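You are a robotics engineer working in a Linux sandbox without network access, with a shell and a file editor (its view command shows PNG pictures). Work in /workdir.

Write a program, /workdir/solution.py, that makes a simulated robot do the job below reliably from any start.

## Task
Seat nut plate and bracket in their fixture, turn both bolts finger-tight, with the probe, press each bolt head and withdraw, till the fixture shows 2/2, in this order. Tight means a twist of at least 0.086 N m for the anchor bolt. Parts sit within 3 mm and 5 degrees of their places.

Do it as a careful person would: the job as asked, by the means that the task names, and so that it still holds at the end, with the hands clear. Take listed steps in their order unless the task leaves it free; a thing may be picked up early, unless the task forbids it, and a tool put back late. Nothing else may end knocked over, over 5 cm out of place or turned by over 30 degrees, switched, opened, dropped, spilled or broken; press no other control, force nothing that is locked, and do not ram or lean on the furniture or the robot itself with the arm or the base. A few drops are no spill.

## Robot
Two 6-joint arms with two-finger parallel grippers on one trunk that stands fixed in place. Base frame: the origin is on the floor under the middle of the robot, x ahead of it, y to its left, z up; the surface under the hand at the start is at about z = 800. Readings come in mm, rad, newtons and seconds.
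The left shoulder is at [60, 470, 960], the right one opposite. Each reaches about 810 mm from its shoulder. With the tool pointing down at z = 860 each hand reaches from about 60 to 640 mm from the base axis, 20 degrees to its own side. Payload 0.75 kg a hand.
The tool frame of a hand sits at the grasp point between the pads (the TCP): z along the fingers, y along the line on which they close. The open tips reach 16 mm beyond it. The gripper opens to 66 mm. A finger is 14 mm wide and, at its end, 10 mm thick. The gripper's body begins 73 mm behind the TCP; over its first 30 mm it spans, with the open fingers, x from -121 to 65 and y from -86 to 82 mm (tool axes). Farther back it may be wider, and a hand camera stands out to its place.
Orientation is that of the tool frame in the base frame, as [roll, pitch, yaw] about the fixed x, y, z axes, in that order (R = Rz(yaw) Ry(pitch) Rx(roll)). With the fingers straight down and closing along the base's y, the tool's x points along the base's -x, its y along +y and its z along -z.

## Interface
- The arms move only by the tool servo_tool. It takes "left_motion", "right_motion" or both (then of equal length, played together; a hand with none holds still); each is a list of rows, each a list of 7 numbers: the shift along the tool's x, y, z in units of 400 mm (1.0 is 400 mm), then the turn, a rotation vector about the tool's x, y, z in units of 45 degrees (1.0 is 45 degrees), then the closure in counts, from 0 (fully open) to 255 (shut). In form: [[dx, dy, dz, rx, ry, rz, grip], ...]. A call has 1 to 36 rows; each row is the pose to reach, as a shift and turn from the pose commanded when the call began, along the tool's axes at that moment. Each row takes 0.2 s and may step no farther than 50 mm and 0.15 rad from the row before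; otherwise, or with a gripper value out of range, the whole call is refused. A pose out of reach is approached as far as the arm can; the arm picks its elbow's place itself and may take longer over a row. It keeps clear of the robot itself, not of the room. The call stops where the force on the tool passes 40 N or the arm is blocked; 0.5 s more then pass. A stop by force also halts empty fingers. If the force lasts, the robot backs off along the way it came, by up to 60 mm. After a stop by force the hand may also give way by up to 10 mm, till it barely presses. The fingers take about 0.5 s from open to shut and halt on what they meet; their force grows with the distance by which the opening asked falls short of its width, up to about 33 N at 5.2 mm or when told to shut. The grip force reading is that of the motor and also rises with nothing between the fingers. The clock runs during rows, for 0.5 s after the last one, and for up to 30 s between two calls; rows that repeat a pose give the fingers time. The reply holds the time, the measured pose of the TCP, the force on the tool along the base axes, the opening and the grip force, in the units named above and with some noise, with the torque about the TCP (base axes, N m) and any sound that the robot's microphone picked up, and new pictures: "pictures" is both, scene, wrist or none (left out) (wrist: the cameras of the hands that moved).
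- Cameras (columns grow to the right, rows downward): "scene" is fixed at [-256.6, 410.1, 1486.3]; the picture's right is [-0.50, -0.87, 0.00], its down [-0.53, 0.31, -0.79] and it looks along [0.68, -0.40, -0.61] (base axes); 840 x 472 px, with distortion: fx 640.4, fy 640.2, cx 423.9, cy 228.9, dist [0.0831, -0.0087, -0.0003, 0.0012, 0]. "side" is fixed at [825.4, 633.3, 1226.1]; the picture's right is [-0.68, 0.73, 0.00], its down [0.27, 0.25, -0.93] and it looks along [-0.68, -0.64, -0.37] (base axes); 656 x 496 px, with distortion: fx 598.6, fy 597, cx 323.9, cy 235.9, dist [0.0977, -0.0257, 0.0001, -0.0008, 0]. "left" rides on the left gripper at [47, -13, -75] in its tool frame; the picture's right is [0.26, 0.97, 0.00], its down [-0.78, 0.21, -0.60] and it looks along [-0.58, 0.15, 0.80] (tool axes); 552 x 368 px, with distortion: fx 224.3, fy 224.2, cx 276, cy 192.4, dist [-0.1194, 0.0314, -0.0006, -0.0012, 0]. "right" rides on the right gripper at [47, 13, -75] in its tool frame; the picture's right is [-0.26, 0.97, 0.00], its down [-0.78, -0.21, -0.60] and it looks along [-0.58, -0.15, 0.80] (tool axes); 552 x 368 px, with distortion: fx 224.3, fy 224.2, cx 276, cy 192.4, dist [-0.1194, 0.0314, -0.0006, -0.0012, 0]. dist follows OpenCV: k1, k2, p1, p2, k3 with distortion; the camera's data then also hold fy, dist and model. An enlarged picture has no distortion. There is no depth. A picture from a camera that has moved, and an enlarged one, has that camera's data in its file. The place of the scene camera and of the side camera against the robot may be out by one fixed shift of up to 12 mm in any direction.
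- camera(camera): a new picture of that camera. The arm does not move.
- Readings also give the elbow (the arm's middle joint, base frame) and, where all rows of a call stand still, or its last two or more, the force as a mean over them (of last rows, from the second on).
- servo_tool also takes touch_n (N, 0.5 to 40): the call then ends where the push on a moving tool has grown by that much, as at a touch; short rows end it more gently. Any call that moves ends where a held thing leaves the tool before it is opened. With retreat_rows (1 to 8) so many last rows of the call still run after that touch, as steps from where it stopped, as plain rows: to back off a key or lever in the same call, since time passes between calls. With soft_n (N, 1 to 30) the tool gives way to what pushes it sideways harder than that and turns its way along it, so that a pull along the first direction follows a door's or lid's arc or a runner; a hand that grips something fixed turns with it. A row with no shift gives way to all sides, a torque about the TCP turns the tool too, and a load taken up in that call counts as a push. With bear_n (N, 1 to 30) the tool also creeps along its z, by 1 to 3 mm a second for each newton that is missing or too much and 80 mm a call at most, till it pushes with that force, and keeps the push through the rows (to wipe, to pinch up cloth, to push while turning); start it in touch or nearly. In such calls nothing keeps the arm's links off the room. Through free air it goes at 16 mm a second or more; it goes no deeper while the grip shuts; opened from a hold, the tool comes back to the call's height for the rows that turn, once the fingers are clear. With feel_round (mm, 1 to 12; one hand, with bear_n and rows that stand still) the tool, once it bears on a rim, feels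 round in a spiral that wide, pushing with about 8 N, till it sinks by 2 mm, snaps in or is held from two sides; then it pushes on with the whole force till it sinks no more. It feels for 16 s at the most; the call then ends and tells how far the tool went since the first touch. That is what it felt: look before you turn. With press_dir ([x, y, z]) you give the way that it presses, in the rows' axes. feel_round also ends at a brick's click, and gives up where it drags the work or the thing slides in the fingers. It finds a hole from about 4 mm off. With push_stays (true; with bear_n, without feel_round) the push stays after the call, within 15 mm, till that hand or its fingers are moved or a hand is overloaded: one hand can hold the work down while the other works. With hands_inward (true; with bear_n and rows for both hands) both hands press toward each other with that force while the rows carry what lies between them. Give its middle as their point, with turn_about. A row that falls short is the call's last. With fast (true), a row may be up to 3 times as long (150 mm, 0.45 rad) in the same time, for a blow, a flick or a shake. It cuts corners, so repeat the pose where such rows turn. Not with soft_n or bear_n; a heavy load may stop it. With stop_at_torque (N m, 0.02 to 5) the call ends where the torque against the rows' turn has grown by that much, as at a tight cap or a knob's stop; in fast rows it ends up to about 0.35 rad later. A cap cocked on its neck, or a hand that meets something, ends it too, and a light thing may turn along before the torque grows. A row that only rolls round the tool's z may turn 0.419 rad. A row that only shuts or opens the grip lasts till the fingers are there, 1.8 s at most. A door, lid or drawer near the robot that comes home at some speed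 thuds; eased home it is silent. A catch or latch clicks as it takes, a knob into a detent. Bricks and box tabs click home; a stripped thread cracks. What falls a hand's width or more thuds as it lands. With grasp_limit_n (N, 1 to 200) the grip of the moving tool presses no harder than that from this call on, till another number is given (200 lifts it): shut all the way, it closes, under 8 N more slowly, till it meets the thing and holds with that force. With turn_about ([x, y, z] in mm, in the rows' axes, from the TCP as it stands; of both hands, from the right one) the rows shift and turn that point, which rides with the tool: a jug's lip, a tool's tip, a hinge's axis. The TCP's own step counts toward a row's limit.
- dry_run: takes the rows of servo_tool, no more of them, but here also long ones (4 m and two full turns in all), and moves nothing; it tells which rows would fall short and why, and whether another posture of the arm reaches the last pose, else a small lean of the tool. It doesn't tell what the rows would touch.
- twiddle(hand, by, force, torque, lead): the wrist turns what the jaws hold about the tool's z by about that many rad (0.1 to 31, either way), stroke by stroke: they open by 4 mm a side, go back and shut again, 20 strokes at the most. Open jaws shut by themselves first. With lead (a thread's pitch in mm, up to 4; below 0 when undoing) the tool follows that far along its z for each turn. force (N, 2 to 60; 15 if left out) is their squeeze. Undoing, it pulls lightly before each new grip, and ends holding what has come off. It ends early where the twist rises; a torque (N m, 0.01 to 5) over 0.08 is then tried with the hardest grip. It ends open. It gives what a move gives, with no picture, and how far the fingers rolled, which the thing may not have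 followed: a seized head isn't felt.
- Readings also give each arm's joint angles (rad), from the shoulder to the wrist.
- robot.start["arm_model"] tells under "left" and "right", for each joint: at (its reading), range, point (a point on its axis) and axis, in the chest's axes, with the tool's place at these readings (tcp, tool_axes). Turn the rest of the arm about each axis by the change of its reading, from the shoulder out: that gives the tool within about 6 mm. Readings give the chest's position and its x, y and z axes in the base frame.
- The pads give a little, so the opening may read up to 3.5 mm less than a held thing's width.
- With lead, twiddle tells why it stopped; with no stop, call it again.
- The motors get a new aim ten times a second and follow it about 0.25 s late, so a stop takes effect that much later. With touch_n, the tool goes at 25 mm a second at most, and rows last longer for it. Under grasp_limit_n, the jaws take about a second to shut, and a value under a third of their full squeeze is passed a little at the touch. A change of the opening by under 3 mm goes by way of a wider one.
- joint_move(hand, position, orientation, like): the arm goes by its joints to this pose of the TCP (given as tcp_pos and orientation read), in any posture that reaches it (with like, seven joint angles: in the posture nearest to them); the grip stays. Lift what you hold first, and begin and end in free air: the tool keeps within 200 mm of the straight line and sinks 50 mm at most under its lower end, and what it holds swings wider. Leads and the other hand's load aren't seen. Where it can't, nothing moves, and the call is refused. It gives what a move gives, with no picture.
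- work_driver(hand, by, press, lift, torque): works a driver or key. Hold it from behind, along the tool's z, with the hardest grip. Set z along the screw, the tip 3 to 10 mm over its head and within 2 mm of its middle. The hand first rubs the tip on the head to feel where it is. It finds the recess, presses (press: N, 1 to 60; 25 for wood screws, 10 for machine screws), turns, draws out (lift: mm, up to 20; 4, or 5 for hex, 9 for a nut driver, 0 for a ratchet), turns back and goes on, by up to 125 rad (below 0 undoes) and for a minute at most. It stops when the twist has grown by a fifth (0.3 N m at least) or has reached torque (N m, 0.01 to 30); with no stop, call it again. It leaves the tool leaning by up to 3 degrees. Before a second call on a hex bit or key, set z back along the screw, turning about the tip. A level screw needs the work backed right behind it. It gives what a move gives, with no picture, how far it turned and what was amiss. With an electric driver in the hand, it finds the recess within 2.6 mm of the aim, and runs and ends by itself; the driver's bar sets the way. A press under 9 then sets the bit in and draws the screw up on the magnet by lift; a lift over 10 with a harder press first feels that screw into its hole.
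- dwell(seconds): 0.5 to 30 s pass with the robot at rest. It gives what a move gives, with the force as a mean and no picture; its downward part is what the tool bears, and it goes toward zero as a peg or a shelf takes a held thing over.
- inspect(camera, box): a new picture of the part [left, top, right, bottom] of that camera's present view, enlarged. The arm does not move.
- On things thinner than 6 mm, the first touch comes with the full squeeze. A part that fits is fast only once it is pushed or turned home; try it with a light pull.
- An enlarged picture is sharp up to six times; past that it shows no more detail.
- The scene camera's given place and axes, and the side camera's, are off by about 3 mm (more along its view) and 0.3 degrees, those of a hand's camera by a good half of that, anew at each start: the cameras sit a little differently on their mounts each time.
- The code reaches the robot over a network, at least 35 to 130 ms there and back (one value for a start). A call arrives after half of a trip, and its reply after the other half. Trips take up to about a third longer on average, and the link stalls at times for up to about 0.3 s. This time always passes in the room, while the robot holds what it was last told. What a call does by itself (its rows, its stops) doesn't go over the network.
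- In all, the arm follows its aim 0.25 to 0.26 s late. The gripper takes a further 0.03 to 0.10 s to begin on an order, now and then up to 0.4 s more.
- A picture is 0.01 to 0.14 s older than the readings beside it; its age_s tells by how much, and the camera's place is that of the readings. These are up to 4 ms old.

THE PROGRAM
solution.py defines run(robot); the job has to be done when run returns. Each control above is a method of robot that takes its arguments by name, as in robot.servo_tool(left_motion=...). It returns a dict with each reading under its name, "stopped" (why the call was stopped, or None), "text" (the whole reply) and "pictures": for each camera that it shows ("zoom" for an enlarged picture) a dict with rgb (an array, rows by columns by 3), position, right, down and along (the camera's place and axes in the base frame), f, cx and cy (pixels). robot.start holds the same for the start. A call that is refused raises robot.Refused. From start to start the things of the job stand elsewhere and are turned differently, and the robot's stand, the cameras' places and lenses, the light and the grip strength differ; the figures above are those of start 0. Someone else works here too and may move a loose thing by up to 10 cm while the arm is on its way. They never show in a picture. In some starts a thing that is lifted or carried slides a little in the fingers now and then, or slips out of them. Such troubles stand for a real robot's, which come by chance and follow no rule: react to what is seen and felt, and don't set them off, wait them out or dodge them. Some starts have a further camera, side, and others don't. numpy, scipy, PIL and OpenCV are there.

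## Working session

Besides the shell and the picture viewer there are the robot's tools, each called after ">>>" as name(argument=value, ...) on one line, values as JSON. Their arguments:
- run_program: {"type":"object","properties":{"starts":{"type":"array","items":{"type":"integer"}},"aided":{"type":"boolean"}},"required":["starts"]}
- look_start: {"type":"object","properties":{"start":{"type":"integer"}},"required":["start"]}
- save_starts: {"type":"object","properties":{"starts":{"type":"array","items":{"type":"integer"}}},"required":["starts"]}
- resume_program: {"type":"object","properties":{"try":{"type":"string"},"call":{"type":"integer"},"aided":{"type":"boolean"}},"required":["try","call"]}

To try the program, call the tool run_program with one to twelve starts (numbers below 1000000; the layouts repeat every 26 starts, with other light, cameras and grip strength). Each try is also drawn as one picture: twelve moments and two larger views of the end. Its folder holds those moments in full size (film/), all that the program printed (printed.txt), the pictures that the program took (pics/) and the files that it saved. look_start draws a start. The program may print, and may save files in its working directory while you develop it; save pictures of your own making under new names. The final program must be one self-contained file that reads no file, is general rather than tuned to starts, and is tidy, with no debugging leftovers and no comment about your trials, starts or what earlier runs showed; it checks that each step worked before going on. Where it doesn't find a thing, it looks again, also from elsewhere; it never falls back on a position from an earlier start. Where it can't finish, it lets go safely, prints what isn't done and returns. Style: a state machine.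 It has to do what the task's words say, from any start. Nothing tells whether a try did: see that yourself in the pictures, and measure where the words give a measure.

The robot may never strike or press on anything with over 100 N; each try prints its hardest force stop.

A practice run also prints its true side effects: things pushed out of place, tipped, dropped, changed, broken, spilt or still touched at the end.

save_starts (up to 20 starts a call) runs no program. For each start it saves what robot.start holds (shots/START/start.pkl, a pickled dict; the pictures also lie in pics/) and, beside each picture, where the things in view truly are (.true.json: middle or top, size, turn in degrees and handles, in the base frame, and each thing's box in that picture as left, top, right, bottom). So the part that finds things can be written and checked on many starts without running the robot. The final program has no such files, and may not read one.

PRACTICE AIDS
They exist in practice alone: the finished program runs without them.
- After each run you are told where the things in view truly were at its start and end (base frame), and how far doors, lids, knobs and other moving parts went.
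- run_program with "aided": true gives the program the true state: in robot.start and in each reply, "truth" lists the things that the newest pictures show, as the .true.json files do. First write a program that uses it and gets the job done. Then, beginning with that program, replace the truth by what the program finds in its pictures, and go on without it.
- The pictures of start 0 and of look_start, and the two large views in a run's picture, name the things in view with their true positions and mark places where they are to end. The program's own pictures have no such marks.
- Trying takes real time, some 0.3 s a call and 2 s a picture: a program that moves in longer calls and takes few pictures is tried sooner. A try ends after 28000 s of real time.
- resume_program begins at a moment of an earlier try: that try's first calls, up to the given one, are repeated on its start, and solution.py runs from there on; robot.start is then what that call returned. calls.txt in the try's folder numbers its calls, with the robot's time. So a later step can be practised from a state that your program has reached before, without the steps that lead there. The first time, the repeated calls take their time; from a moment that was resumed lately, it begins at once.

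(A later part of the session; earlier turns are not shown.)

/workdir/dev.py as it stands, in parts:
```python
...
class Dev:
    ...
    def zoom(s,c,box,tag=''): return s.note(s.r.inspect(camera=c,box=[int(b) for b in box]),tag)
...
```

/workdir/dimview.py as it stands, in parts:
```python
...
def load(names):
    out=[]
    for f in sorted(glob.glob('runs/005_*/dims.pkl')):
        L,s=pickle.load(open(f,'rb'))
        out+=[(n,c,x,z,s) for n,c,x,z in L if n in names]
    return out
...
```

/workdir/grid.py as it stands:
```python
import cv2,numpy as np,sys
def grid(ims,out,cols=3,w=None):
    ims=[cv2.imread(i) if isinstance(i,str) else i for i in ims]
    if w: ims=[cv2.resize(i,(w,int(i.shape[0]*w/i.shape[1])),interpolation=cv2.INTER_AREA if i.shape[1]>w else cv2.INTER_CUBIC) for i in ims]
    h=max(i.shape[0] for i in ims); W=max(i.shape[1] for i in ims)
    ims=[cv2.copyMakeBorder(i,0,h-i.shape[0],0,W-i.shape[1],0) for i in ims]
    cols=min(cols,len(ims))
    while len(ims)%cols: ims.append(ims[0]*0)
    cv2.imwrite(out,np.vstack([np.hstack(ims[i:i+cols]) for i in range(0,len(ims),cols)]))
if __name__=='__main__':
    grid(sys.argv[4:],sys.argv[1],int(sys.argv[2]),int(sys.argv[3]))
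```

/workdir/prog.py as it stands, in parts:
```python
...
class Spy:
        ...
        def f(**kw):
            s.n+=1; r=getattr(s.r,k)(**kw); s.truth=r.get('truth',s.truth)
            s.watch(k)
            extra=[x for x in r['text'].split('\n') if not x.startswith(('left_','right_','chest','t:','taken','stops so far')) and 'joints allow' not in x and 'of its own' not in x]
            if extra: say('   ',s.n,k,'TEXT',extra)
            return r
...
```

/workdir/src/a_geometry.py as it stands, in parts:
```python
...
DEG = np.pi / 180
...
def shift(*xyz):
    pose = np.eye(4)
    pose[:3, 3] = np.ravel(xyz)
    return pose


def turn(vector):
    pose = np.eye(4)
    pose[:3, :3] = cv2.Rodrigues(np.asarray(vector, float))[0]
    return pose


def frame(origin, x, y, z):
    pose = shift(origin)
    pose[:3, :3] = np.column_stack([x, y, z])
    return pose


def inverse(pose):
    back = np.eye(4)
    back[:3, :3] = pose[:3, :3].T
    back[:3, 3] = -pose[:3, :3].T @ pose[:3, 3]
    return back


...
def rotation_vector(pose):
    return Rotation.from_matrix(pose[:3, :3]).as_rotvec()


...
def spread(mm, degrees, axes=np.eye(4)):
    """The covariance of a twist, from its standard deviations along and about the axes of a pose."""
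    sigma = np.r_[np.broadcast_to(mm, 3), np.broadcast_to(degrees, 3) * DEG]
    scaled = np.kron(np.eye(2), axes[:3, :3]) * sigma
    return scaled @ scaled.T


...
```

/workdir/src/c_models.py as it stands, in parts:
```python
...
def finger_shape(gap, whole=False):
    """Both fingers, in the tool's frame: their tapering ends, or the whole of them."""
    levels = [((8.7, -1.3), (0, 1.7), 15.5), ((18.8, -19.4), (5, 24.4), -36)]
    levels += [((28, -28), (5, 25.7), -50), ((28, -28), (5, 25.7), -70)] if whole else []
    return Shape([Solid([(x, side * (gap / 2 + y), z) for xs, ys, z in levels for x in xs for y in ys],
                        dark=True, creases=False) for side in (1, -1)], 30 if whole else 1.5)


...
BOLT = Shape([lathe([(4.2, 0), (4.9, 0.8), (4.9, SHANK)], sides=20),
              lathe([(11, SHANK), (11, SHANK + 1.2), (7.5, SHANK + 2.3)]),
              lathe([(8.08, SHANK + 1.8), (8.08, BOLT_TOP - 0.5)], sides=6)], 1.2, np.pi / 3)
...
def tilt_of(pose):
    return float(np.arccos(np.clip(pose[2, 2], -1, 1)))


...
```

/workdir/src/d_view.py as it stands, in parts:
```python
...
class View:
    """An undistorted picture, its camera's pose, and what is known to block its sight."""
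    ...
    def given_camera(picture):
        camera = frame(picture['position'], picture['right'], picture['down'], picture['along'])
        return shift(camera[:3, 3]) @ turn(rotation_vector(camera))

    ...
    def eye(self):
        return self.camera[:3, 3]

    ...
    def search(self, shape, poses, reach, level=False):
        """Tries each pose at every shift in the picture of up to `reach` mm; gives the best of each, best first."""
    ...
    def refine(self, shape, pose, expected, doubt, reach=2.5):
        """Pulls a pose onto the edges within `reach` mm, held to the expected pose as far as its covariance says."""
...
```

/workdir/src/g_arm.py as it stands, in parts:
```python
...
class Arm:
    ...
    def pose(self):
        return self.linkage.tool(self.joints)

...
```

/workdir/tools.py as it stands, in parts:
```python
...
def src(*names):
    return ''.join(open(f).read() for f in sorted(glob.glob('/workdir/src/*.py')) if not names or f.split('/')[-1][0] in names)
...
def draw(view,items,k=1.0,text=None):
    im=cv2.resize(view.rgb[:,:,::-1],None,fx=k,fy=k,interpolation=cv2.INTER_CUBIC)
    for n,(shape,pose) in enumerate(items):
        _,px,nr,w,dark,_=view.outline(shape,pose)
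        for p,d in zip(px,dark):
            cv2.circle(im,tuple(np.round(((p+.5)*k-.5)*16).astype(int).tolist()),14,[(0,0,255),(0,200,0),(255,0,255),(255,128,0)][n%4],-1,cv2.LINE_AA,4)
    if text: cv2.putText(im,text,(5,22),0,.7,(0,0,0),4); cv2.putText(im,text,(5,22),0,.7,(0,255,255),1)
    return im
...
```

```bash
cd /workdir && awk '/STATE seat_bracket/{c++} /STATE start_bolt/{exit} c>=1' runs/035_start17/log.txt | cut -c1-190 | grep -v "fit fix\|gap asked\|EXAM" | head -70
```

```text
STATE seat_bracket 115 19 min
SITS bracket 301.5996120362357 [ 91.87 274.48 -26.39   0.14   0.06  10.11]
LEG bracket left cost 17.9  w 3 at [29. 18. 42.] lean 32/32 27.3s
    119 fit bracket sup 0.74 seen 0.73 [ 0.2   1.1   1.2  -0.43 -0.31 -0.  ] sd [3.02 2.74 1.49 0.41 0.46 2.07]
    121 fit bracket sup 0.72 seen 0.66 [-0.09  0.32 -0.18 -0.27 -0.09 -0.01] sd [0.53 1.02 0.57 0.29 0.31 0.3 ]
    122 settle 1 [ 2.82 -2.49 -6.8  -0.09 -0.31  0.29] -> [-0.4   0.18 -0.    0.49  0.17 -0.21] z 858.6 F [ 3.7 -0.7  4.7]
    125 settle 2 [ 1.21  0.47  0.14  0.09 -0.25  0.12] -> [ 0.26  0.46  0.47 -0.38 -0.02  0.16] z 841.3 F [-8.4  3.1  3.1]
    126 fit bracket sup 0.72 seen 0.59 [-0.21 -0.02 -0.07 -0.25 -0.13 -0.03] sd [0.47 0.83 0.5  0.27 0.28 0.26]
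    127 settle 1 [ 1.07 -0.01  0.45 -0.52 -0.16  0.18] -> [-0.38  0.49  0.48 -0.47 -0.21 -0.29] z 841.3 F [-11.7   3.7   1.7]
    129 TRUTHNEW anchor bracket [535.0, 216.0, 830.0] -80.0 1
    130 fit bracket sup 0.77 seen 0.44 [ 0.97 -0.79 -0.14 -0.35 -0.73  0.6 ] sd [0.95 2.01 1.97 4.96 3.24 3.17]
   ENDFOR bracket [-11.   0.  39.] hold [29.7 18.  41.8] tilt 0.3
    131 TRUTHNEW anchor bracket [463.0, -5.0, 927.0] -89.0 1
    132 TRUTHNEW anchor bracket [446.0, -61.0, 879.0] -90.0 1
    134 fit bracket sup 0.75 seen 0.44 [ 0.25  0.45  0.52  0.13 -0.3   0.13] sd [0.32 1.49 1.28 3.02 1.06 1.05]
    135 TRUTHNEW anchor bracket [445.0, -60.0, 869.0] -90.0 2
    135 servo_tool TEXT ['stopped in row 4 (left hand): the force on the tool passed its limit at 40 N (the readings are from after the stop); the commanded pose is now the measured one']
SETBACK the left arm stopped in row 4 (left hand): the force on the tool passed its limit at 40 N (the readings are from after the stop); the commanded pose is now the measured one
STATE seat_bracket 135 20 min
    136 TRUTHNEW anchor bracket [443.0, -58.0, 861.0] -90.0 1
    137 TRUTHNEW anchor bracket [440.0, -54.0, 881.0] -90.0 1
    138 TRUTHNEW anchor bracket [439.0, -52.0, 872.0] -90.0 2
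   ENDFOR bracket [-11.   0.  40.] hold [29.8 17.5 41.1] tilt 2.5
    142 fit bracket sup 0.71 seen 0.43 [ 0.07 -1.6   0.82 -2.88 -0.13  0.1 ] sd [0.3  1.46 1.28 3.02 1.06 1.05]
    145 fit bracket sup 0.72 seen 0.43 [ 0.01 -0.32 -0.23  0.26  0.38  0.09] sd [0.3  1.46 1.29 3.02 1.06 1.05]
    146 servo_tool TEXT ['stopped in row 5 (left hand): the force on the tool passed its limit at 40 N (the readings are from after the stop); the commanded pose is now the measured one']
SETBACK the left arm stopped in row 5 (left hand): the force on the tool passed its limit at 40 N (the readings are from after the stop); the commanded pose is now the measured one
STATE seat_bracket 146 20 min
    148 TRUTHNEW anchor bracket [446.0, -59.0, 892.0] -91.0 0
   ENDFOR bracket NONE hold [29.6 17.2 41.3] tilt 1.1
   ENDFOR bracket [  2. 260.   0.] hold [29.6 17.2 41.3] tilt 1.1
    151 servo_tool TEXT ['stopped in row 3 (left hand): the force on the tool passed its limit at 40 N (the readings are from after the stop); the commanded pose is now the measured one']
SETBACK the left arm stopped in row 3 (left hand): the force on the tool passed its limit at 40 N (the readings are from after the stop); the commanded pose is now the measured one
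STATE seat_bracket 151 21 min
    154 TRUTHNEW anchor bracket [437.0, -46.0, 866.0] -91.0 5
    155 TRUTHNEW anchor bracket [432.0, -41.0, 861.0] -91.0 5
   ENDFOR bracket NONE hold [29.6 17.2 41.3] tilt 7.6
   ENDFOR bracket [  2. 260.   0.] hold [29.6 17.2 41.3] tilt 7.6
    157 TRUTHNEW anchor bracket [458.0, 197.0, 841.0] -91.0 6
    158 fit bracket sup 0.68 seen 0.42 [ 0.13 -3.93  1.74 -6.66 -0.51  0.1 ] sd [0.3  1.46 1.29 3.02 1.06 1.04]
    159 TRUTHNEW anchor bracket [457.0, 199.0, 828.0] -91.0 1
    160 fit bracket sup 0.68 seen 0.42 [ 0.24 -0.43 -0.42  0.07 -0.12  0.16] sd [0.3  1.43 1.31 3.02 1.06 1.05]
    162 TRUTHNEW anchor bracket [457.0, 199.0, 820.0] -91.0 1
    162 settle 1 [-4.08  1.16 -3.83  0.07  0.65 -0.42] -> [-0.19  0.1   0.41 -0.22 -0.36 -0.01] z 843.8 F [-10.9   3.9  -0.8]
    164 fit bracket sup 0.68 seen 0.42 [ 0.04 -0.09 -0.03 -0.03  0.08 -0.01] sd [0.3  1.43 1.32 3.02 1.06 1.05]
    170 fit bracket sup 0.68 seen 1.00 [-1.1  -1.17 -0.65 -0.12  0.1   0.26] sd [3.11 3.37 2.38 0.55 0.51 2.04]
LOCATED bracket [453.6 196.2 818.9] tilt 0.0 TRUE ([457.0, 198.0, 819.0], -91.0, 0) 4 calls 29s
LEG bracket left cost 18.1  w 3 at [30. 18. 42.] lean 32/32 39.9s
    173 fit bracket sup 0.64 seen 0.72 [-1.02  2.88  0.4  -0.45  0.07 -0.14] sd [2.61 2.76 1.52 0.41 0.44 2.05]
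    175 fit bracket sup 0.64 seen 0.65 [-0.15  1.01  0.41 -0.24 -0.3   0.01] sd [0.43 1.06 0.57 0.28 0.32 0.3 ]
    176 settle 1 [ 1.25 -4.37 -5.96 -0.32 -0.59  0.25] -> [-0.05 -0.54  0.29 -0.24 -0.45  0.16] z 858.9 F [4.6 0.2 6. ]
    178 settle 1 [ 0.51 -0.26  0.89  0.11 -0.16  0.08] -> [ 0.56  0.31  0.51  0.33 -0.25 -0.12] z 841.7 F [ 0.  -0.4  3.5]
    179 fit bracket sup 0.69 seen 0.59 [ 0.01  0.15  0.68 -0.22 -0.11  0.01] sd [0.41 0.87 0.48 0.26 0.28 0.26]
    185 settle 6 [ 1.49 -0.07  0.84  0.2  -0.42 -0.08] -> [-0.05 -0.28  0.72  1.18 -0.09  0.31] z 841.4 F [ 1.2 -0.4  3.1]
    188 fit bracket sup 0.78 seen 0.44 [ 0.65 -0.01  0.28 -0.46 -0.95  0.19] sd [0.87 2.05 1.96 5.   3.17 3.17]
   ENDFOR bracket [-11.   0.  41.] hold [29.8 18.5 40.9] tilt 0.3
    191 fit bracket sup 0.77 seen 0.44 [ 0.06  0.23  0.02  0.22 -0.11 -0.06] sd [0.32 1.49 1.28 3.02 1.06 1.05]
    194 fit bracket sup 0.78 seen 0.44 [-0.01 -0.1  -0.1  -0.04  0.09  0.03] sd [0.31 1.48 1.27 3.02 1.05 1.05]
    198 settle 3 [-0.75 -0.45  1.11 -0.16 -0.19 -0.1 ] -> [-0.26  0.08 -0.82  0.23 -0.03 -0.04] z 887.3 F [ 18.2 -15.7  -5.8]
    200 TRUTHNEW anchor bracket [447.0, -60.0, 853.0] -90.0 0
    202 fit bracket sup 0.72 seen 0.44 [ 0.02 -0.25  0.39 -0.45  0.1   0.3 ] sd [0.31 1.47 1.27 3.02 1.05 1.04]
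    203 TRUTHNEW anchor bracket [447.0, -60.0, 845.0] -90.0 1
STATE seat_bracket 204 24 min
    211 fit bracket sup 0.64 seen 0.98 [-0.65 -0.06  1.05 -0.25  0.25  0.  ] sd [1.69 1.09 1.22 0.69 0.69 0.7 ]
LOCATED bracket [440.4 -61.  845.9] tilt 1.4 TRUE ([447.0, -60.0, 845.0], -90.0, 1) 7 calls 64s
SITS bracket 2.8806699363170667 [ 0.16 -0.78  1.1   0.63  1.27  0.59]
```

```bash
cd /workdir && ls runs/035_start16/f3[4-9]*bolt.jpg; awk '/STATE start_bolt/{c++} c>=3' runs/035_start16/log.txt | head -28 | cut -c1-170; python grid.py /tmp/g.png 3 520 $(ls runs/035_start16/f3[4-6]*bolt.jpg | tail -6 | head -4) runs/035_start16/f427_bolt.jpg runs/035_start16/f431_bolt.jpg; ls runs/035_start16/pics | head -5; ls runs/035_start16/pics | wc -l
```

```text
runs/035_start16/f344_bolt.jpg
runs/035_start16/f347_bolt.jpg
runs/035_start16/f349_bolt.jpg
runs/035_start16/f354_bolt.jpg
runs/035_start16/f359_bolt.jpg
runs/035_start16/f363_bolt.jpg
runs/035_start16/f366_bolt.jpg
runs/035_start16/f369_bolt.jpg
runs/035_start16/f377_bolt.jpg
runs/035_start16/f378_bolt.jpg
runs/035_start16/f385_bolt.jpg
runs/035_start16/f388_bolt.jpg
runs/035_start16/f392_bolt.jpg
runs/035_start16/f399_bolt.jpg
STATE start_bolt 344 32 min
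HOLE second bolt [113.36 -86.87 -14.76] 62.697138904293254
LEG second bolt right cost 6.0  w 16 at [-5.  6. 36.] lean 16/46 0.5s
    345 gap asked 32.0 got 31.8
    347 fit bolt sup 0.67 seen 1.00 [ 1.49 -1.12 -1.31  0.19  2.53  2.56] sd [3.06 3.06 2.42 4.15 4.33 5.23]
    349 fit bolt sup 0.68 seen 1.00 [-0.6  -0.05 -0.74 -0.19  1.43  2.25] sd [1.96 2.1  2.27 4.01 4.26 4.95]
    352 settle 3 [-1.    2.79 -5.97 -0.03  0.28  0.64] -> [ 0.38  0.12  0.44  0.12 -0.18 -0.29] z 846.8 F [-20.   -3.2   1.3]
    353 settle 0 [ 0.36 -0.1  -0.43  0.11 -0.08 -0.3 ] -> [ 0.36 -0.1  -0.43  0.11 -0.08 -0.3 ] z 828.7 F [ 3.5 -0.2  5.8]
    354 fit bolt sup 0.75 seen 1.00 [-0.9  -0.77 -0.94 -1.55  1.13  3.52] sd [1.9  2.04 2.23 3.93 4.24 4.88]
    356 settle 2 [-0.74  1.41 -0.43  0.01  0.29  0.36] -> [ 0.2   0.4   0.61 -0.76  0.38  0.09] z 827.3 F [5.  1.2 3.9]
    357 gap asked 0.0 got 13.8
    358 TRUTHNEW anchor bolt [503.0, -325.0, 830.0] -137.0 96
    359 fit bolt sup 0.53 seen 0.56 [-0.97  4.71  0.79  3.44 -2.48 -6.65] sd [2.09 2.19 2.54 4.02 4.29 6.64]
   ENDFOR second bolt [-18. -30.  25.] hold [-3.1  3.9 38.3] tilt 64.2
    360 TRUTHNEW anchor bolt [417.0, -263.0, 914.0] -132.0 50
    361 TRUTHNEW anchor bolt [392.0, -238.0, 868.0] -125.0 33
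    362 fit fixL sup 0.84 seen 0.39 [ 0.95  0.79  2.32  0.25 -0.21  0.04] sd [1.44 1.5  1.3  0.37 0.38 0.38]
    362 fit bracket sup 0.74 seen 0.26 [-0.06  0.1   1.03 -0.11  0.11 -0.15] sd [0.33 0.28 0.94 0.26 0.27 0.28]
    363 fit bolt sup 0.50 seen 0.51 [ 1.22  3.08  1.54  6.98 -1.95 -0.08] sd [2.41 2.49 1.39 5.17 5.21 1.34]
    364 TRUTHNEW anchor bolt [391.0, -237.0, 855.0] -125.0 32
    365 fit fixL sup 0.84 seen 0.41 [0.02 0.11 0.42 0.15 0.11 0.02] sd [0.3  0.29 0.87 0.24 0.25 0.25]
    365 fit bracket sup 0.70 seen 0.31 [ 0.   -0.03  0.96 -0.21  0.06 -0.12] sd [0.27 0.23 0.82 0.25 0.26 0.24]
    366 fit bolt sup 0.51 seen 0.50 [ 1.04  2.22 -1.07  4.11 -1.34  0.3 ] sd [2.41 2.5  1.37 5.18 5.2  1.23]
    367 TRUTHNEW anchor bolt [391.0, -237.0, 849.0] -125.0 32
    367 settle 0 [-0.91 -0.73 -0.22  0.19  0.5   0.19] -> [-0.91 -0.73 -0.22  0.19  0.5   0.19] z 874.2 F [1.5 2.4 4.1]
    368 fit fixL sup 0.85 seen 0.41 [-0.2   0.05  0.12  0.13 -0.02  0.05] sd [0.28 0.24 0.8  0.23 0.24 0.23]
    368 fit bracket sup 0.67 seen 0.34 [-0.08 -0.08  0.74 -0.13 -0.01 -0.09] sd [0.26 0.21 0.77 0.24 0.25 0.23]
    369 fit bolt sup 0.52 seen 0.51 [ 0.63  1.91 -0.34  4.29 -0.87  0.28] sd [2.41 2.51 1.37 5.2  5.21 1.17]
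000_left.json
000_left.png
000_right.json
000_right.png
000_scene.json
432
```

View /tmp/g.png

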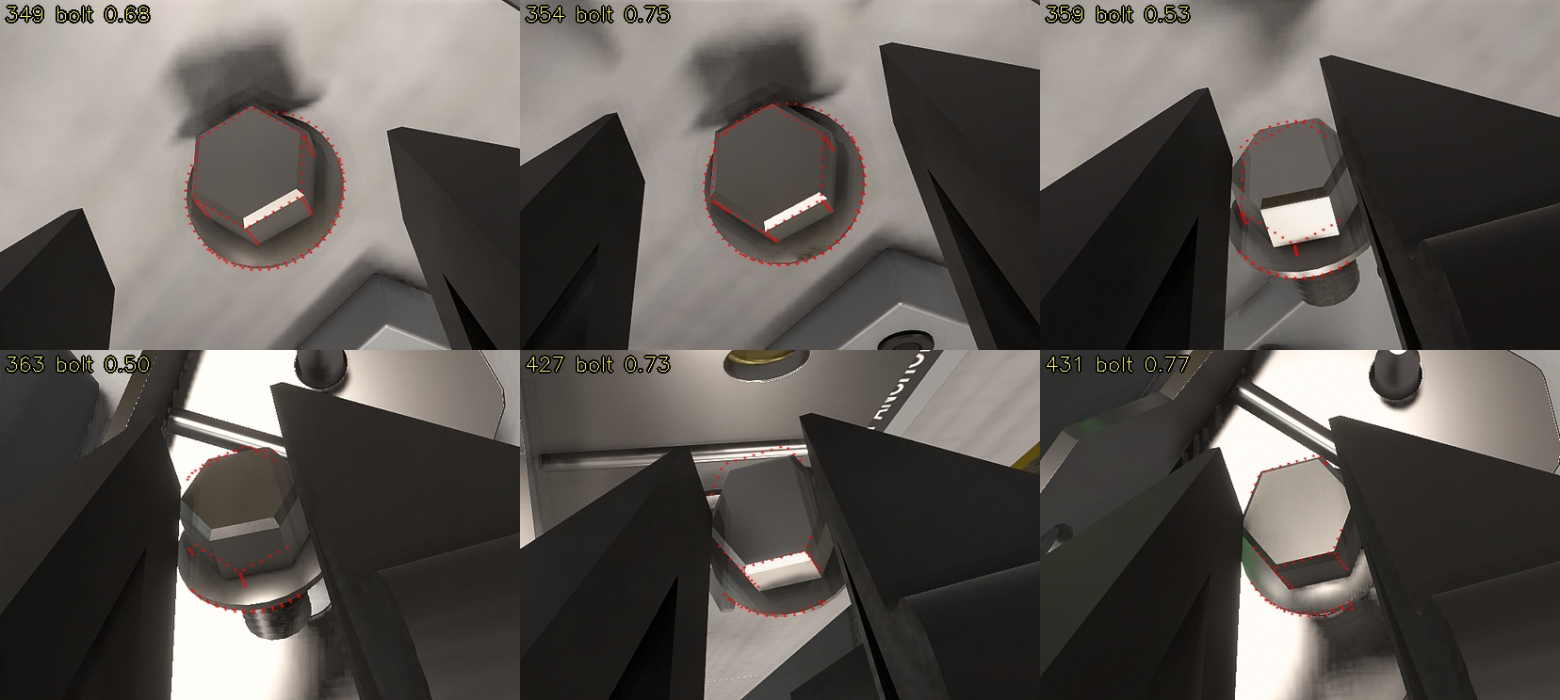

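```bash
cd /workdir && cat tools.py | head -40; ls runs/035_start16/pics | sed -n 200,206p; cat runs/035_start16/pics/359*.json; head -c 600 runs/035_start16/calls.txt; ls runs/035_start16 | grep -v "^f[0-9]" | head -30
```

```text
import glob,pickle
def src(*names):
    return ''.join(open(f).read() for f in sorted(glob.glob('/workdir/src/*.py')) if not names or f.split('/')[-1][0] in names)
from grid import grid
import cv2,numpy as np
def draw(view,items,k=1.0,text=None):
    im=cv2.resize(view.rgb[:,:,::-1],None,fx=k,fy=k,interpolation=cv2.INTER_CUBIC)
    for n,(shape,pose) in enumerate(items):
        _,px,nr,w,dark,_=view.outline(shape,pose)
        for p,d in zip(px,dark):
            cv2.circle(im,tuple(np.round(((p+.5)*k-.5)*16).astype(int).tolist()),14,[(0,0,255),(0,200,0),(255,0,255),(255,128,0)][n%4],-1,cv2.LINE_AA,4)
    if text: cv2.putText(im,text,(5,22),0,.7,(0,0,0),4); cv2.putText(im,text,(5,22),0,.7,(0,255,255),1)
    return im
def rect(view,pose,xr,yr,k=5,gridmm=10):
    xs=np.arange(xr[0],xr[1],1/k); ys=np.arange(yr[1],yr[0],-1/k)
    P=np.stack([*np.meshgrid(xs,ys),np.zeros((len(ys),len(xs)))],-1)@pose[:3,:3].T+pose[:3,3]
    im=cv2.remap(view.rgb[:,:,::-1],view.project(P).astype(np.float32),None,cv2.INTER_CUBIC)
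    o=im.copy()
    for x in range(int(np.ceil(xr[0]/gridmm))*gridmm,int(xr[1]),gridmm):
        u=int(round((x-xr[0])*k)); cv2.line(o,(u,0),(u,9999),(0,0,255),1); cv2.putText(im,str(x),(u+2,12),0,.4,(255,0,0),1);cv2.putText(o,str(x),(u+2,12),0,.4,(255,0,0),1)
    for y in range(int(np.ceil(yr[0]/gridmm))*gridmm,int(yr[1]),gridmm):
        v=int(round((yr[1]-y)*k)); cv2.line(o,(0,v),(9999,v),(0,0,255),1); cv2.putText(im,str(y),(2,v-2),0,.4,(255,0,0),1);cv2.putText(o,str(y),(2,v-2),0,.4,(255,0,0),1)
    return cv2.addWeighted(im,.65,o,.35,0)
264_zoom.png
265_zoom.json
265_zoom.png
267_zoom.json
267_zoom.png
268_zoom.json
268_zoom.png
1 3.9 s servo_tool
2 6.2 s servo_tool
3 6.3 s inspect
4 6.5 s inspect
5 10.2 s servo_tool
6 10.2 s inspect
7 13.6 s servo_tool
8 13.7 s inspect
9 18.2 s servo_tool
10 18.2 s inspect
11 21.6 s servo_tool
12 25.9 s servo_tool
13 25.9 s inspect
14 26.0 s inspect
15 29.6 s servo_tool
16 29.6 s inspect
17 34.0 s servo_tool
18 34.0 s inspect
19 38.6 s servo_tool
20 38.6 s inspect
21 44.7 s servo_tool
22 46.2 s servo_tool
23 46.3 s inspect
24 51.9 s servo_tool
25 55.9 s servo_tool
26 56.0 s inspect
27 58.2 s servo_tool
28 58.3 s inspect
29 60.1 s servo_tool
30 60.1 s inspect
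31 60.2 s inspect
32 60.3calls.txt
film
film.png
leg092.pkl
leg130.pkl
leg162.pkl
leg201.pkl
leg344.pkl
leg410.pkl
leg533.pkl
log.txt
peek560_p0.jpg
peek562_p2.jpg
peek564_p4.jpg
peek566_p7.jpg
peek569_up.jpg
peek585_p0.jpg
peek587_p2.jpg
peek589_p4.jpg
peek591_p7.jpg
peek594_up.jpg
pics
printed.txt
scr632.png
scr635.png
solution.pycat: 'runs/035_start16/pics/359*.json': No such file or directory
```

```bash
cd /workdir && ls runs/035_start16/pics/*zoom.png | wc -l; grep -c inspect runs/035_start16/calls.txt; ls runs/035_start16/pics | tail -4; ls runs/035_start16/pics | sed -n 7,16p;  cat runs/035_start16/pics/265_zoom.json; echo; cat runs/035_start16/pics/000_right.json; grep -n "^26[3-9] " runs/035_start16/calls.txt
```

```text
212
212
676_zoom.json
676_zoom.png
677_zoom.json
677_zoom.png
000_side.json
000_side.png
004_zoom.json
004_zoom.png
005_zoom.json
005_zoom.png
007_zoom.json
007_zoom.png
010_zoom.json
010_zoom.png
{"position": [369.0, -182.9, 1011.5], "right": [0.286, 0.9577, 0.0334], "down": [0.7798, -0.2528, 0.5727], "along": [0.5569, -0.1377, -0.8191], "f": 731.9, "cx": 238.8, "cy": 611.4, "age_s": 0.028}
{"position": [250.1, -283.2, 1230.7], "right": [0.255, 0.9669, -0.0047], "down": [0.7804, -0.203, 0.5914], "along": [0.5709, -0.1545, -0.8063], "f": 224.3, "cx": 276.0, "cy": 192.4, "fy": 224.2, "dist": [-0.1194, 0.0314, -0.0006, -0.0012, 0], "model": "radial", "age_s": 0.024}263:263 732.3 s servo_tool
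264:264 734.4 s servo_tool
265:265 739.0 s servo_tool
266:266 739.1 s inspect
267:267 744.8 s servo_tool
268:268 744.8 s inspect
269:269 752.5 s servo_tool
```

```bash
cd /workdir && cat > pivtest.py <<'EOF'
import sys,re,json,glob,time
from tools import *
exec(src(*'abcd'))
TIPS=16.2
def held_pics(run):
    ins=[int(l.split()[0]) for l in open(run+'/calls.txt') if 'inspect' in l]
    pics=dict(zip(ins,sorted(glob.glob(run+'/pics/*zoom.png'))))
    out=[];held=False;side=None;truth=None;gap=0;turning=False
    for l in open(run+'/log.txt'):
        if l.startswith('LEG'): side=re.search('left|right',l).group(); isbolt='bolt' in l; turning=False
        if l.startswith('TURNING'): turning=True
        m=re.search(r'gap asked (\S+) got (\S+)',l)
        if m and side and not turning:
            if float(m[1])==0: held=isbolt and float(m[2])>5; gap=float(m[2])
            elif float(m[1])<60: held=False
        m=re.search(r'TRUTHNEW anchor bolt .* (\S+) (\S+)$',l) 
        if m: truth=float(m[2])
        m=re.search(r'(OVER|STOOD).*, (\d+)\)$',l)
        if m: truth=float(m[2])
        m=re.match(r'\s+(\d+) fit bolt sup (\S+)',l)
        if m and held: out.append((int(m[1]),pics[int(m[1])],side,gap,truth,float(m[2])))
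    return out
MOUNT={'left':frame((47,-13,-75),(.256,.967,0),(-.777,.206,-.595),(-.575,.152,.804)),'right':frame((47,13,-75),(-.256,.967,0),(-.777,-.206,-.595),(-.575,-.152,.804))}
if __name__=='__main__':
  ims=[]
  for s in sys.argv[1:]:
    for n,p,side,gap,truth,sup in held_pics('runs/035_start'+s):
        d=json.load(open(p[:-3]+'json')); d['rgb']=cv2.imread(p)[:,:,::-1]
        M=MOUNT[side]; M=shift(M[:3,3])@turn(rotation_vector(M))
        tool=View.given_camera(d)@inverse(M); v=View(d,M)
        F=finger_shape(gap); r=v.search(F,[np.eye(4)],6); ff=v.refine(F,r[0].pose,np.eye(4),spread(1.8,.3),3); v.camera=inverse(ff.pose)@M if ff.support>.5 else M
        v.blockers=[(finger_shape(gap,True),np.eye(4),.8)]
        t=time.time()
        z=5 if gap<11 else 23
        poses=[shift(0,0,13.5)@turn(Y*a*DEG)@turn(X*np.pi)@turn(Z*sp*DEG)@shift(0,0,-z) for a in range(-180,180,8) if gap<11 or abs(a)<115 for sp in (0,15,30,45)]
        rough=v.search(BOLT,poses,5)
        fits=sorted([v.refine(BOLT,f.pose,f.pose,spread((1.5,.7,1.5),(2,4,5)),1.5) for f in rough[:5]],key=lambda f:-f.merit)
        b=fits[0]
        sw=lambda f:np.degrees(np.arctan2(f.pose[0,2],-f.pose[2,2]))
        print(s,n,'gap',gap,'old %.2f'%sup,'true tilt',truth,'| fit tilt %.0f'%(tilt_of(tool@b.pose)/DEG),[(round(sw(f)),round(float(f.merit),2)) for f in fits],'%.1fs'%(time.time()-t))
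        ims.append(draw(v,[(BOLT,b.pose)],text='%s %d %.2f'%(s,n,b.merit)))
        cv2.imwrite('/tmp/pv_%s_%03d.jpg'%(s,n),ims[-1])
EOF
python pivtest.py 13 16 1 17 2
```

```text
13 174 gap 7.7 old 0.55 true tilt 178.0 | fit tilt 175 [(142, 0.61), (-38, 0.41), (24, 0.36), (-37, 0.3), (-44, 0.03)] 0.6s
13 178 gap 7.7 old 0.54 true tilt 113.0 | fit tilt 107 [(142, 0.6), (142, 0.6), (141, 0.58), (142, 0.52), (-38, 0.31)] 0.5s
13 180 gap 7.7 old 0.54 true tilt 113.0 | fit tilt 108 [(142, 0.6), (141, 0.57), (141, 0.51), (-38, 0.34), (-38, 0.28)] 0.5s
13 184 gap 7.7 old 0.53 true tilt 113.0 | fit tilt 108 [(142, 0.57), (141, 0.49), (-39, 0.35), (-38, 0.34), (-38, 0.32)] 0.5s
13 216 gap 15.5 old 0.85 true tilt 113.0 | fit tilt 106 [(92, 0.85), (92, 0.85), (92, 0.75), (92, 0.66), (92, 0.61)] 0.4s
13 220 gap 15.5 old 0.77 true tilt 68.0 | fit tilt 67 [(92, 0.76), (92, 0.76), (92, 0.67), (92, 0.57), (92, 0.52)] 0.4s
13 222 gap 15.5 old 0.71 true tilt 69.0 | fit tilt 68 [(92, 0.71), (92, 0.71), (92, 0.65), (92, 0.54), (92, 0.44)] 0.4s
13 225 gap 15.5 old 0.59 true tilt 69.0 | fit tilt 72 [(97, 0.61), (97, 0.6), (97, 0.5), (97, 0.5), (97, 0.39)] 0.4s
13 247 gap 13.6 old 0.63 true tilt 69.0 | fit tilt 86 [(-52, 0.67), (-52, 0.67), (-52, 0.65), (-52, 0.64), (-57, 0.58)] 0.4s
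13 251 gap 13.6 old 0.46 true tilt 26.0 | fit tilt 19 [(-52, 0.58), (-62, 0.49), (0, 0.47), (2, 0.43), (107, 0.4)] 0.4s
13 254 gap 13.6 old 0.44 true tilt 26.0 | fit tilt 20 [(-52, 0.64), (-52, 0.63), (-52, 0.59), (-61, 0.52), (-58, 0.41)] 0.4s
13 255 gap 13.6 old 0.46 true tilt 26.0 | fit tilt 20 [(-52, 0.59), (-52, 0.59), (-57, 0.57), (-52, 0.55), (-52, 0.55)] 0.4s
13 265 gap 13.7 old 0.42 true tilt 44.0 | fit tilt 32 [(-56, 0.51), (-49, 0.51), (-55, 0.47), (-9, 0.35), (-11, 0.35)] 0.4s
13 266 gap 13.7 old 0.42 true tilt 44.0 | fit tilt 43 [(-69, 0.61), (-69, 0.59), (-64, 0.55), (-65, 0.52), (-77, 0.45)] 0.4s
13 273 gap 13.7 old 0.44 true tilt 44.0 | fit tilt 19 [(-9, 0.4), (-12, 0.38), (-9, 0.37), (-9, 0.37), (-4, 0.34)] 0.4s
13 274 gap 13.7 old 0.44 true tilt 44.0 | fit tilt 43 [(-69, 0.54), (-61, 0.46), (-61, 0.44), (-7, 0.33), (-10, 0.3)] 0.4s
13 281 gap 13.7 old 0.43 true tilt 44.0 | fit tilt 43 [(-69, 0.7), (-55, 0.48), (-48, 0.48), (-7, 0.36), (-7, 0.34)] 0.4s
13 282 gap 13.7 old 0.43 true tilt 44.0 | fit tilt 43 [(-69, 0.61), (-69, 0.6), (-69, 0.57), (-64, 0.53), (-66, 0.52)] 0.4s
13 289 gap 13.7 old 0.47 true tilt 44.0 | fit tilt 19 [(-8, 0.37), (-9, 0.36), (-12, 0.36), (-3, 0.34), (-9, 0.29)] 0.4s
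13 292 gap 13.7 old 0.43 true tilt 44.0 | fit tilt 42 [(-69, 0.6), (-68, 0.52), (-46, 0.48), (-57, 0.47), (-51, 0.44)] 0.4s
13 293 gap 13.7 old 0.44 true tilt 44.0 | fit tilt 34 [(-61, 0.51), (-69, 0.5), (-69, 0.5), (-61, 0.49), (-70, 0.44)] 0.4s
13 300 gap 13.7 old 0.43 true tilt 44.0 | fit tilt 42 [(-69, 0.55), (-68, 0.53), (-6, 0.38), (-11, 0.37), (-1, 0.36)] 0.4s
13 301 gap 13.7 old 0.38 true tilt 44.0 | fit tilt 42 [(-69, 0.53), (-69, 0.53), (-69, 0.5), (-66, 0.49), (-6, 0.34)] 0.4s
16 214 gap 13.7 old 0.84 true tilt 0.0 | fit tilt 3 [(4, 0.81), (4, 0.79), (5, 0.78), (5, 0.77), (1, 0.67)] 0.4s
16 217 gap 13.7 old 0.71 true tilt 1.0 | fit tilt 3 [(4, 0.72), (-4, 0.66), (-1, 0.65), (-4, 0.65), (-4, 0.62)] 0.4s
16 220 gap 13.7 old 0.70 true tilt 1.0 | fit tilt 3 [(4, 0.75), (-1, 0.67), (-2, 0.66), (-3, 0.64), (0, 0.58)] 0.4s
16 223 gap 13.7 old 0.68 true tilt 1.0 | fit tilt 4 [(5, 0.68), (-1, 0.63), (-2, 0.59), (-8, 0.58), (0, 0.51)] 0.4s
16 230 gap 13.7 old 0.76 true tilt 2.0 | fit tilt 4 [(3, 0.73), (3, 0.72), (4, 0.72), (1, 0.61), (0, 0.54)] 0.4s
16 359 gap 13.8 old 0.53 true tilt 96.0 | fit tilt 96 [(76, 0.79), (76, 0.79), (76, 0.52), (45, 0.47), (41, 0.45)] 0.4s
16 363 gap 13.8 old 0.50 true tilt 33.0 | fit tilt 32 [(76, 0.75), (76, 0.75), (58, 0.45), (42, 0.45), (54, 0.43)] 0.4s
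16 366 gap 13.8 old 0.51 true tilt 32.0 | fit tilt 32 [(76, 0.75), (76, 0.62), (33, 0.53), (40, 0.52), (48, 0.4)] 0.4s
16 369 gap 13.8 old 0.52 true tilt 32.0 | fit tilt 32 [(76, 0.74), (51, 0.52), (51, 0.48), (49, 0.37), (17, 0.35)] 0.4s
16 377 gap 13.8 old 0.43 true tilt 32.0 | fit tilt 45 [(89, 0.77), (89, 0.76), (89, 0.7), (89, 0.59), (89, 0.59)] 0.4s
16 378 gap 13.8 old 0.44 true tilt 32.0 | fit tilt 46 [(89, 0.71), (89, 0.7), (89, 0.59), (89, 0.59), (91, 0.49)] 0.4s
16 385 gap 13.8 old 0.46 true tilt 32.0 | fit tilt 47 [(91, 0.75), (91, 0.74), (91, 0.62), (91, 0.59), (78, 0.44)] 0.4s
16 388 gap 13.8 old 0.48 true tilt 32.0 | fit tilt 45 [(91, 0.75), (91, 0.74), (91, 0.66), (91, 0.57), (78, 0.48)] 0.4s
16 392 gap 13.8 old 0.47 true tilt 32.0 | fit tilt 44 [(91, 0.75), (91, 0.75), (91, 0.63), (79, 0.45), (55, 0.35)] 0.4s
16 399 gap 13.8 old 0.49 true tilt 46.0 | fit tilt 45 [(91, 0.77), (91, 0.76), (91, 0.69), (91, 0.57), (-34, 0.27)] 0.4s
16 427 gap 13.5 old 0.73 true tilt 47.0 | fit tilt 81 [(37, 0.71), (37, 0.68), (35, 0.64), (53, 0.55), (44, 0.54)] 0.4s
16 431 gap 13.5 old 0.77 true tilt 57.0 | fit tilt 17 [(59, 0.69), (59, 0.67), (49, 0.65), (43, 0.62), (56, 0.54)] 0.4s
16 434 gap 13.5 old 0.79 true tilt 57.0 | fit tilt 16 [(58, 0.7), (49, 0.7), (59, 0.69), (58, 0.67), (55, 0.55)] 0.4s
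16 437 gap 13.5 old 0.79 true tilt 57.0 | fit tilt 9 [(50, 0.74), (58, 0.7), (58, 0.67), (46, 0.58), (54, 0.51)] 0.4s
16 443 gap 13.5 old 0.79 true tilt 10.0 | fit tilt 10 [(54, 0.71), (55, 0.7), (47, 0.61), (56, 0.6), (55, 0.56)] 0.4s
1 217 gap 15.5 old 0.77 true tilt 1.0 | fit tilt 3 [(-5, 0.76), (-6, 0.74), (-4, 0.73), (-5, 0.71), (-1, 0.71)] 0.4s
1 220 gap 15.5 old 0.66 true tilt 0.0 | fit tilt 4 [(-2, 0.67), (7, 0.57), (9, 0.52), (45, 0.5), (12, 0.49)] 0.4s
1 223 gap 15.5 old 0.68 true tilt 1.0 | fit tilt 3 [(-3, 0.66), (6, 0.56), (19, 0.54), (8, 0.52), (23, 0.47)] 0.4s
1 226 gap 15.5 old 0.69 true tilt 1.0 | fit tilt 1 [(-6, 0.65), (-1, 0.63), (6, 0.58), (-1, 0.58), (9, 0.54)] 0.4s
1 232 gap 15.5 old 0.72 true tilt 0.0 | fit tilt 4 [(-3, 0.68), (-1, 0.64), (-1, 0.64), (-6, 0.64), (-1, 0.63)] 0.4s
1 356 gap 15.3 old 0.77 true tilt 1.0 | fit tilt 5 [(-22, 0.78), (-22, 0.77), (-22, 0.77), (-22, 0.63), (3, 0.43)] 0.4s
1 360 gap 15.3 old 0.61 true tilt 2.0 | fit tilt 5 [(-22, 0.72), (6, 0.58), (6, 0.56), (11, 0.54), (8, 0.52)] 0.4s
1 363 gap 15.3 old 0.67 true tilt 2.0 | fit tilt 5 [(-21, 0.79), (-26, 0.66), (5, 0.55), (12, 0.52), (8, 0.49)] 0.4s
1 366 gap 15.3 old 0.66 true tilt 1.0 | fit tilt 5 [(-22, 0.78), (-22, 0.77), (5, 0.58), (7, 0.54), (10, 0.53)] 0.4s
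1 565 gap 15.7 old 0.65 true tilt 2.0 | fit tilt 4 [(-1, 0.68), (3, 0.67), (3, 0.67), (0, 0.66), (5, 0.65)] 0.4s
1 568 gap 15.7 old 0.39 true tilt 2.0 | fit tilt 5 [(-9, 0.52), (-9, 0.52), (9, 0.46), (19, 0.45), (17, 0.4)] 0.4s
1 569 gap 15.7 old 0.51 true tilt 2.0 | fit tilt 2 [(-7, 0.53), (-7, 0.53), (19, 0.44), (19, 0.43), (19, 0.42)] 0.4s
1 572 gap 15.7 old 0.47 true tilt 2.0 | fit tilt 3 [(-9, 0.54), (-9, 0.53), (19, 0.43), (19, 0.42), (14, 0.42)] 0.4s
1 581 gap 15.7 old 0.48 true tilt 2.0 | fit tilt 16 [(8, 0.44), (15, 0.44), (19, 0.43), (19, 0.42), (15, 0.4)] 0.4s
1 593 gap 15.7 old 0.49 true tilt 3.0 | fit tilt 3 [(-13, 0.62), (-8, 0.57), (5, 0.45), (13, 0.44), (21, 0.44)] 0.4s
1 599 gap 15.7 old 0.63 true tilt 3.0 | fit tilt 66 [(57, 0.53), (58, 0.53), (58, 0.51), (42, 0.5), (56, 0.43)] 0.5s
1 611 gap 15.7 old 0.57 true tilt 5.0 | fit tilt 1 [(-9, 0.61), (-9, 0.58), (10, 0.42), (14, 0.37), (22, 0.36)] 0.4s
1 615 gap 15.7 old 0.50 true tilt 6.0 | fit tilt 3 [(-10, 0.58), (-9, 0.57), (-9, 0.5), (35, 0.43), (18, 0.41)] 0.4s
1 627 gap 15.7 old 0.50 true tilt 3.0 | fit tilt 3 [(-9, 0.58), (19, 0.47), (12, 0.44), (13, 0.43), (14, 0.4)] 0.4s
17 233 gap 13.8 old 0.81 true tilt 2.0 | fit tilt 5 [(-21, 0.79), (5, 0.66), (14, 0.63), (5, 0.62), (14, 0.61)] 0.4s
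17 236 gap 13.8 old 0.78 true tilt 1.0 | fit tilt 5 [(-21, 0.76), (-21, 0.75), (-19, 0.69), (13, 0.51), (0, 0.48)] 0.4s
17 239 gap 13.8 old 0.81 true tilt 1.0 | fit tilt 5 [(-21, 0.79), (-21, 0.78), (-19, 0.74), (5, 0.59), (-2, 0.56)] 0.4s
17 242 gap 13.8 old 0.76 true tilt 0.0 | fit tilt 5 [(-21, 0.75), (-21, 0.75), (-19, 0.7), (10, 0.5), (-2, 0.41)] 0.4s
17 252 gap 13.8 old 0.76 true tilt 4.0 | fit tilt 7 [(-22, 0.72), (-22, 0.7), (-19, 0.64), (-22, 0.61), (5, 0.55)] 0.4s
17 258 gap 13.8 old 0.80 true tilt 2.0 | fit tilt 6 [(-22, 0.76), (-22, 0.76), (-19, 0.69), (-22, 0.68), (6, 0.55)] 0.4s
17 270 gap 13.8 old 0.77 true tilt 1.0 | fit tilt 6 [(-26, 0.75), (6, 0.48), (4, 0.46), (9, 0.44), (5, 0.39)] 0.4s
17 275 gap 13.8 old 0.76 true tilt 4.0 | fit tilt 6 [(-26, 0.77), (5, 0.57), (13, 0.49), (5, 0.48), (10, 0.44)] 0.4s
17 282 gap 13.8 old 0.74 true tilt 4.0 | fit tilt 37 [(10, 0.49), (5, 0.49), (5, 0.48), (5, 0.47), (0, 0.43)] 0.4s
17 465 gap 15.7 old 0.75 true tilt 1.0 | fit tilt 3 [(-6, 0.74), (-7, 0.74), (-6, 0.73), (-7, 0.72), (-1, 0.55)] 0.4s
17 468 gap 15.7 old 0.72 true tilt 1.0 | fit tilt 4 [(-6, 0.72), (-6, 0.71), (-6, 0.71), (-6, 0.7), (-1, 0.66)] 0.4s
17 471 gap 15.7 old 0.75 true tilt 2.0 | fit tilt 4 [(-6, 0.72), (-6, 0.72), (-1, 0.65), (7, 0.62), (7, 0.56)] 0.4s
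17 476 gap 15.7 old 0.74 true tilt 2.0 | fit tilt 4 [(-6, 0.73), (-6, 0.72), (-6, 0.71), (-2, 0.69), (8, 0.55)] 0.4s
17 482 gap 15.7 old 0.62 true tilt 3.0 | fit tilt 6 [(-3, 0.64), (-2, 0.56), (-3, 0.52), (8, 0.49), (6, 0.42)] 0.4s
2 179 gap 13.7 old 0.87 true tilt 0.0 | fit tilt 4 [(26, 0.8), (26, 0.79), (26, 0.75), (23, 0.66), (27, 0.65)] 0.4s
2 183 gap 13.7 old 0.73 true tilt 0.0 | fit tilt 5 [(27, 0.69), (27, 0.65), (28, 0.61), (24, 0.6), (47, 0.52)] 0.4s
2 186 gap 13.7 old 0.77 true tilt 0.0 | fit tilt 5 [(26, 0.73), (25, 0.61), (39, 0.6), (38, 0.58), (42, 0.48)] 0.4s
2 191 gap 13.7 old 0.79 true tilt 0.0 | fit tilt 5 [(26, 0.73), (26, 0.67), (38, 0.62), (34, 0.46), (36, 0.4)] 0.4s
2 199 gap 13.7 old 0.80 true tilt 1.0 | fit tilt 6 [(27, 0.74), (26, 0.73), (27, 0.73), (27, 0.72), (24, 0.63)] 0.4s
2 315 gap 13.9 old 0.73 true tilt 1.0 | fit tilt 9 [(1, 0.69), (1, 0.68), (10, 0.68), (1, 0.68), (10, 0.67)] 0.4s
2 321 gap 13.9 old 0.77 true tilt 0.0 | fit tilt 3 [(1, 0.72), (1, 0.71), (51, 0.56), (25, 0.53), (26, 0.47)] 0.4s
2 324 gap 13.9 old 0.77 true tilt 0.0 | fit tilt 3 [(1, 0.72), (1, 0.71), (1, 0.7), (1, 0.68), (57, 0.52)] 0.4s
2 328 gap 13.9 old 0.76 true tilt 1.0 | fit tilt 2 [(1, 0.72), (1, 0.71), (1, 0.71), (26, 0.55), (1, 0.44)] 0.4s
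2 340 gap 13.9 old 0.73 true tilt 1.0 | fit tilt 2 [(1, 0.71), (1, 0.71), (1, 0.7), (1, 0.69), (2, 0.47)] 0.4s
```

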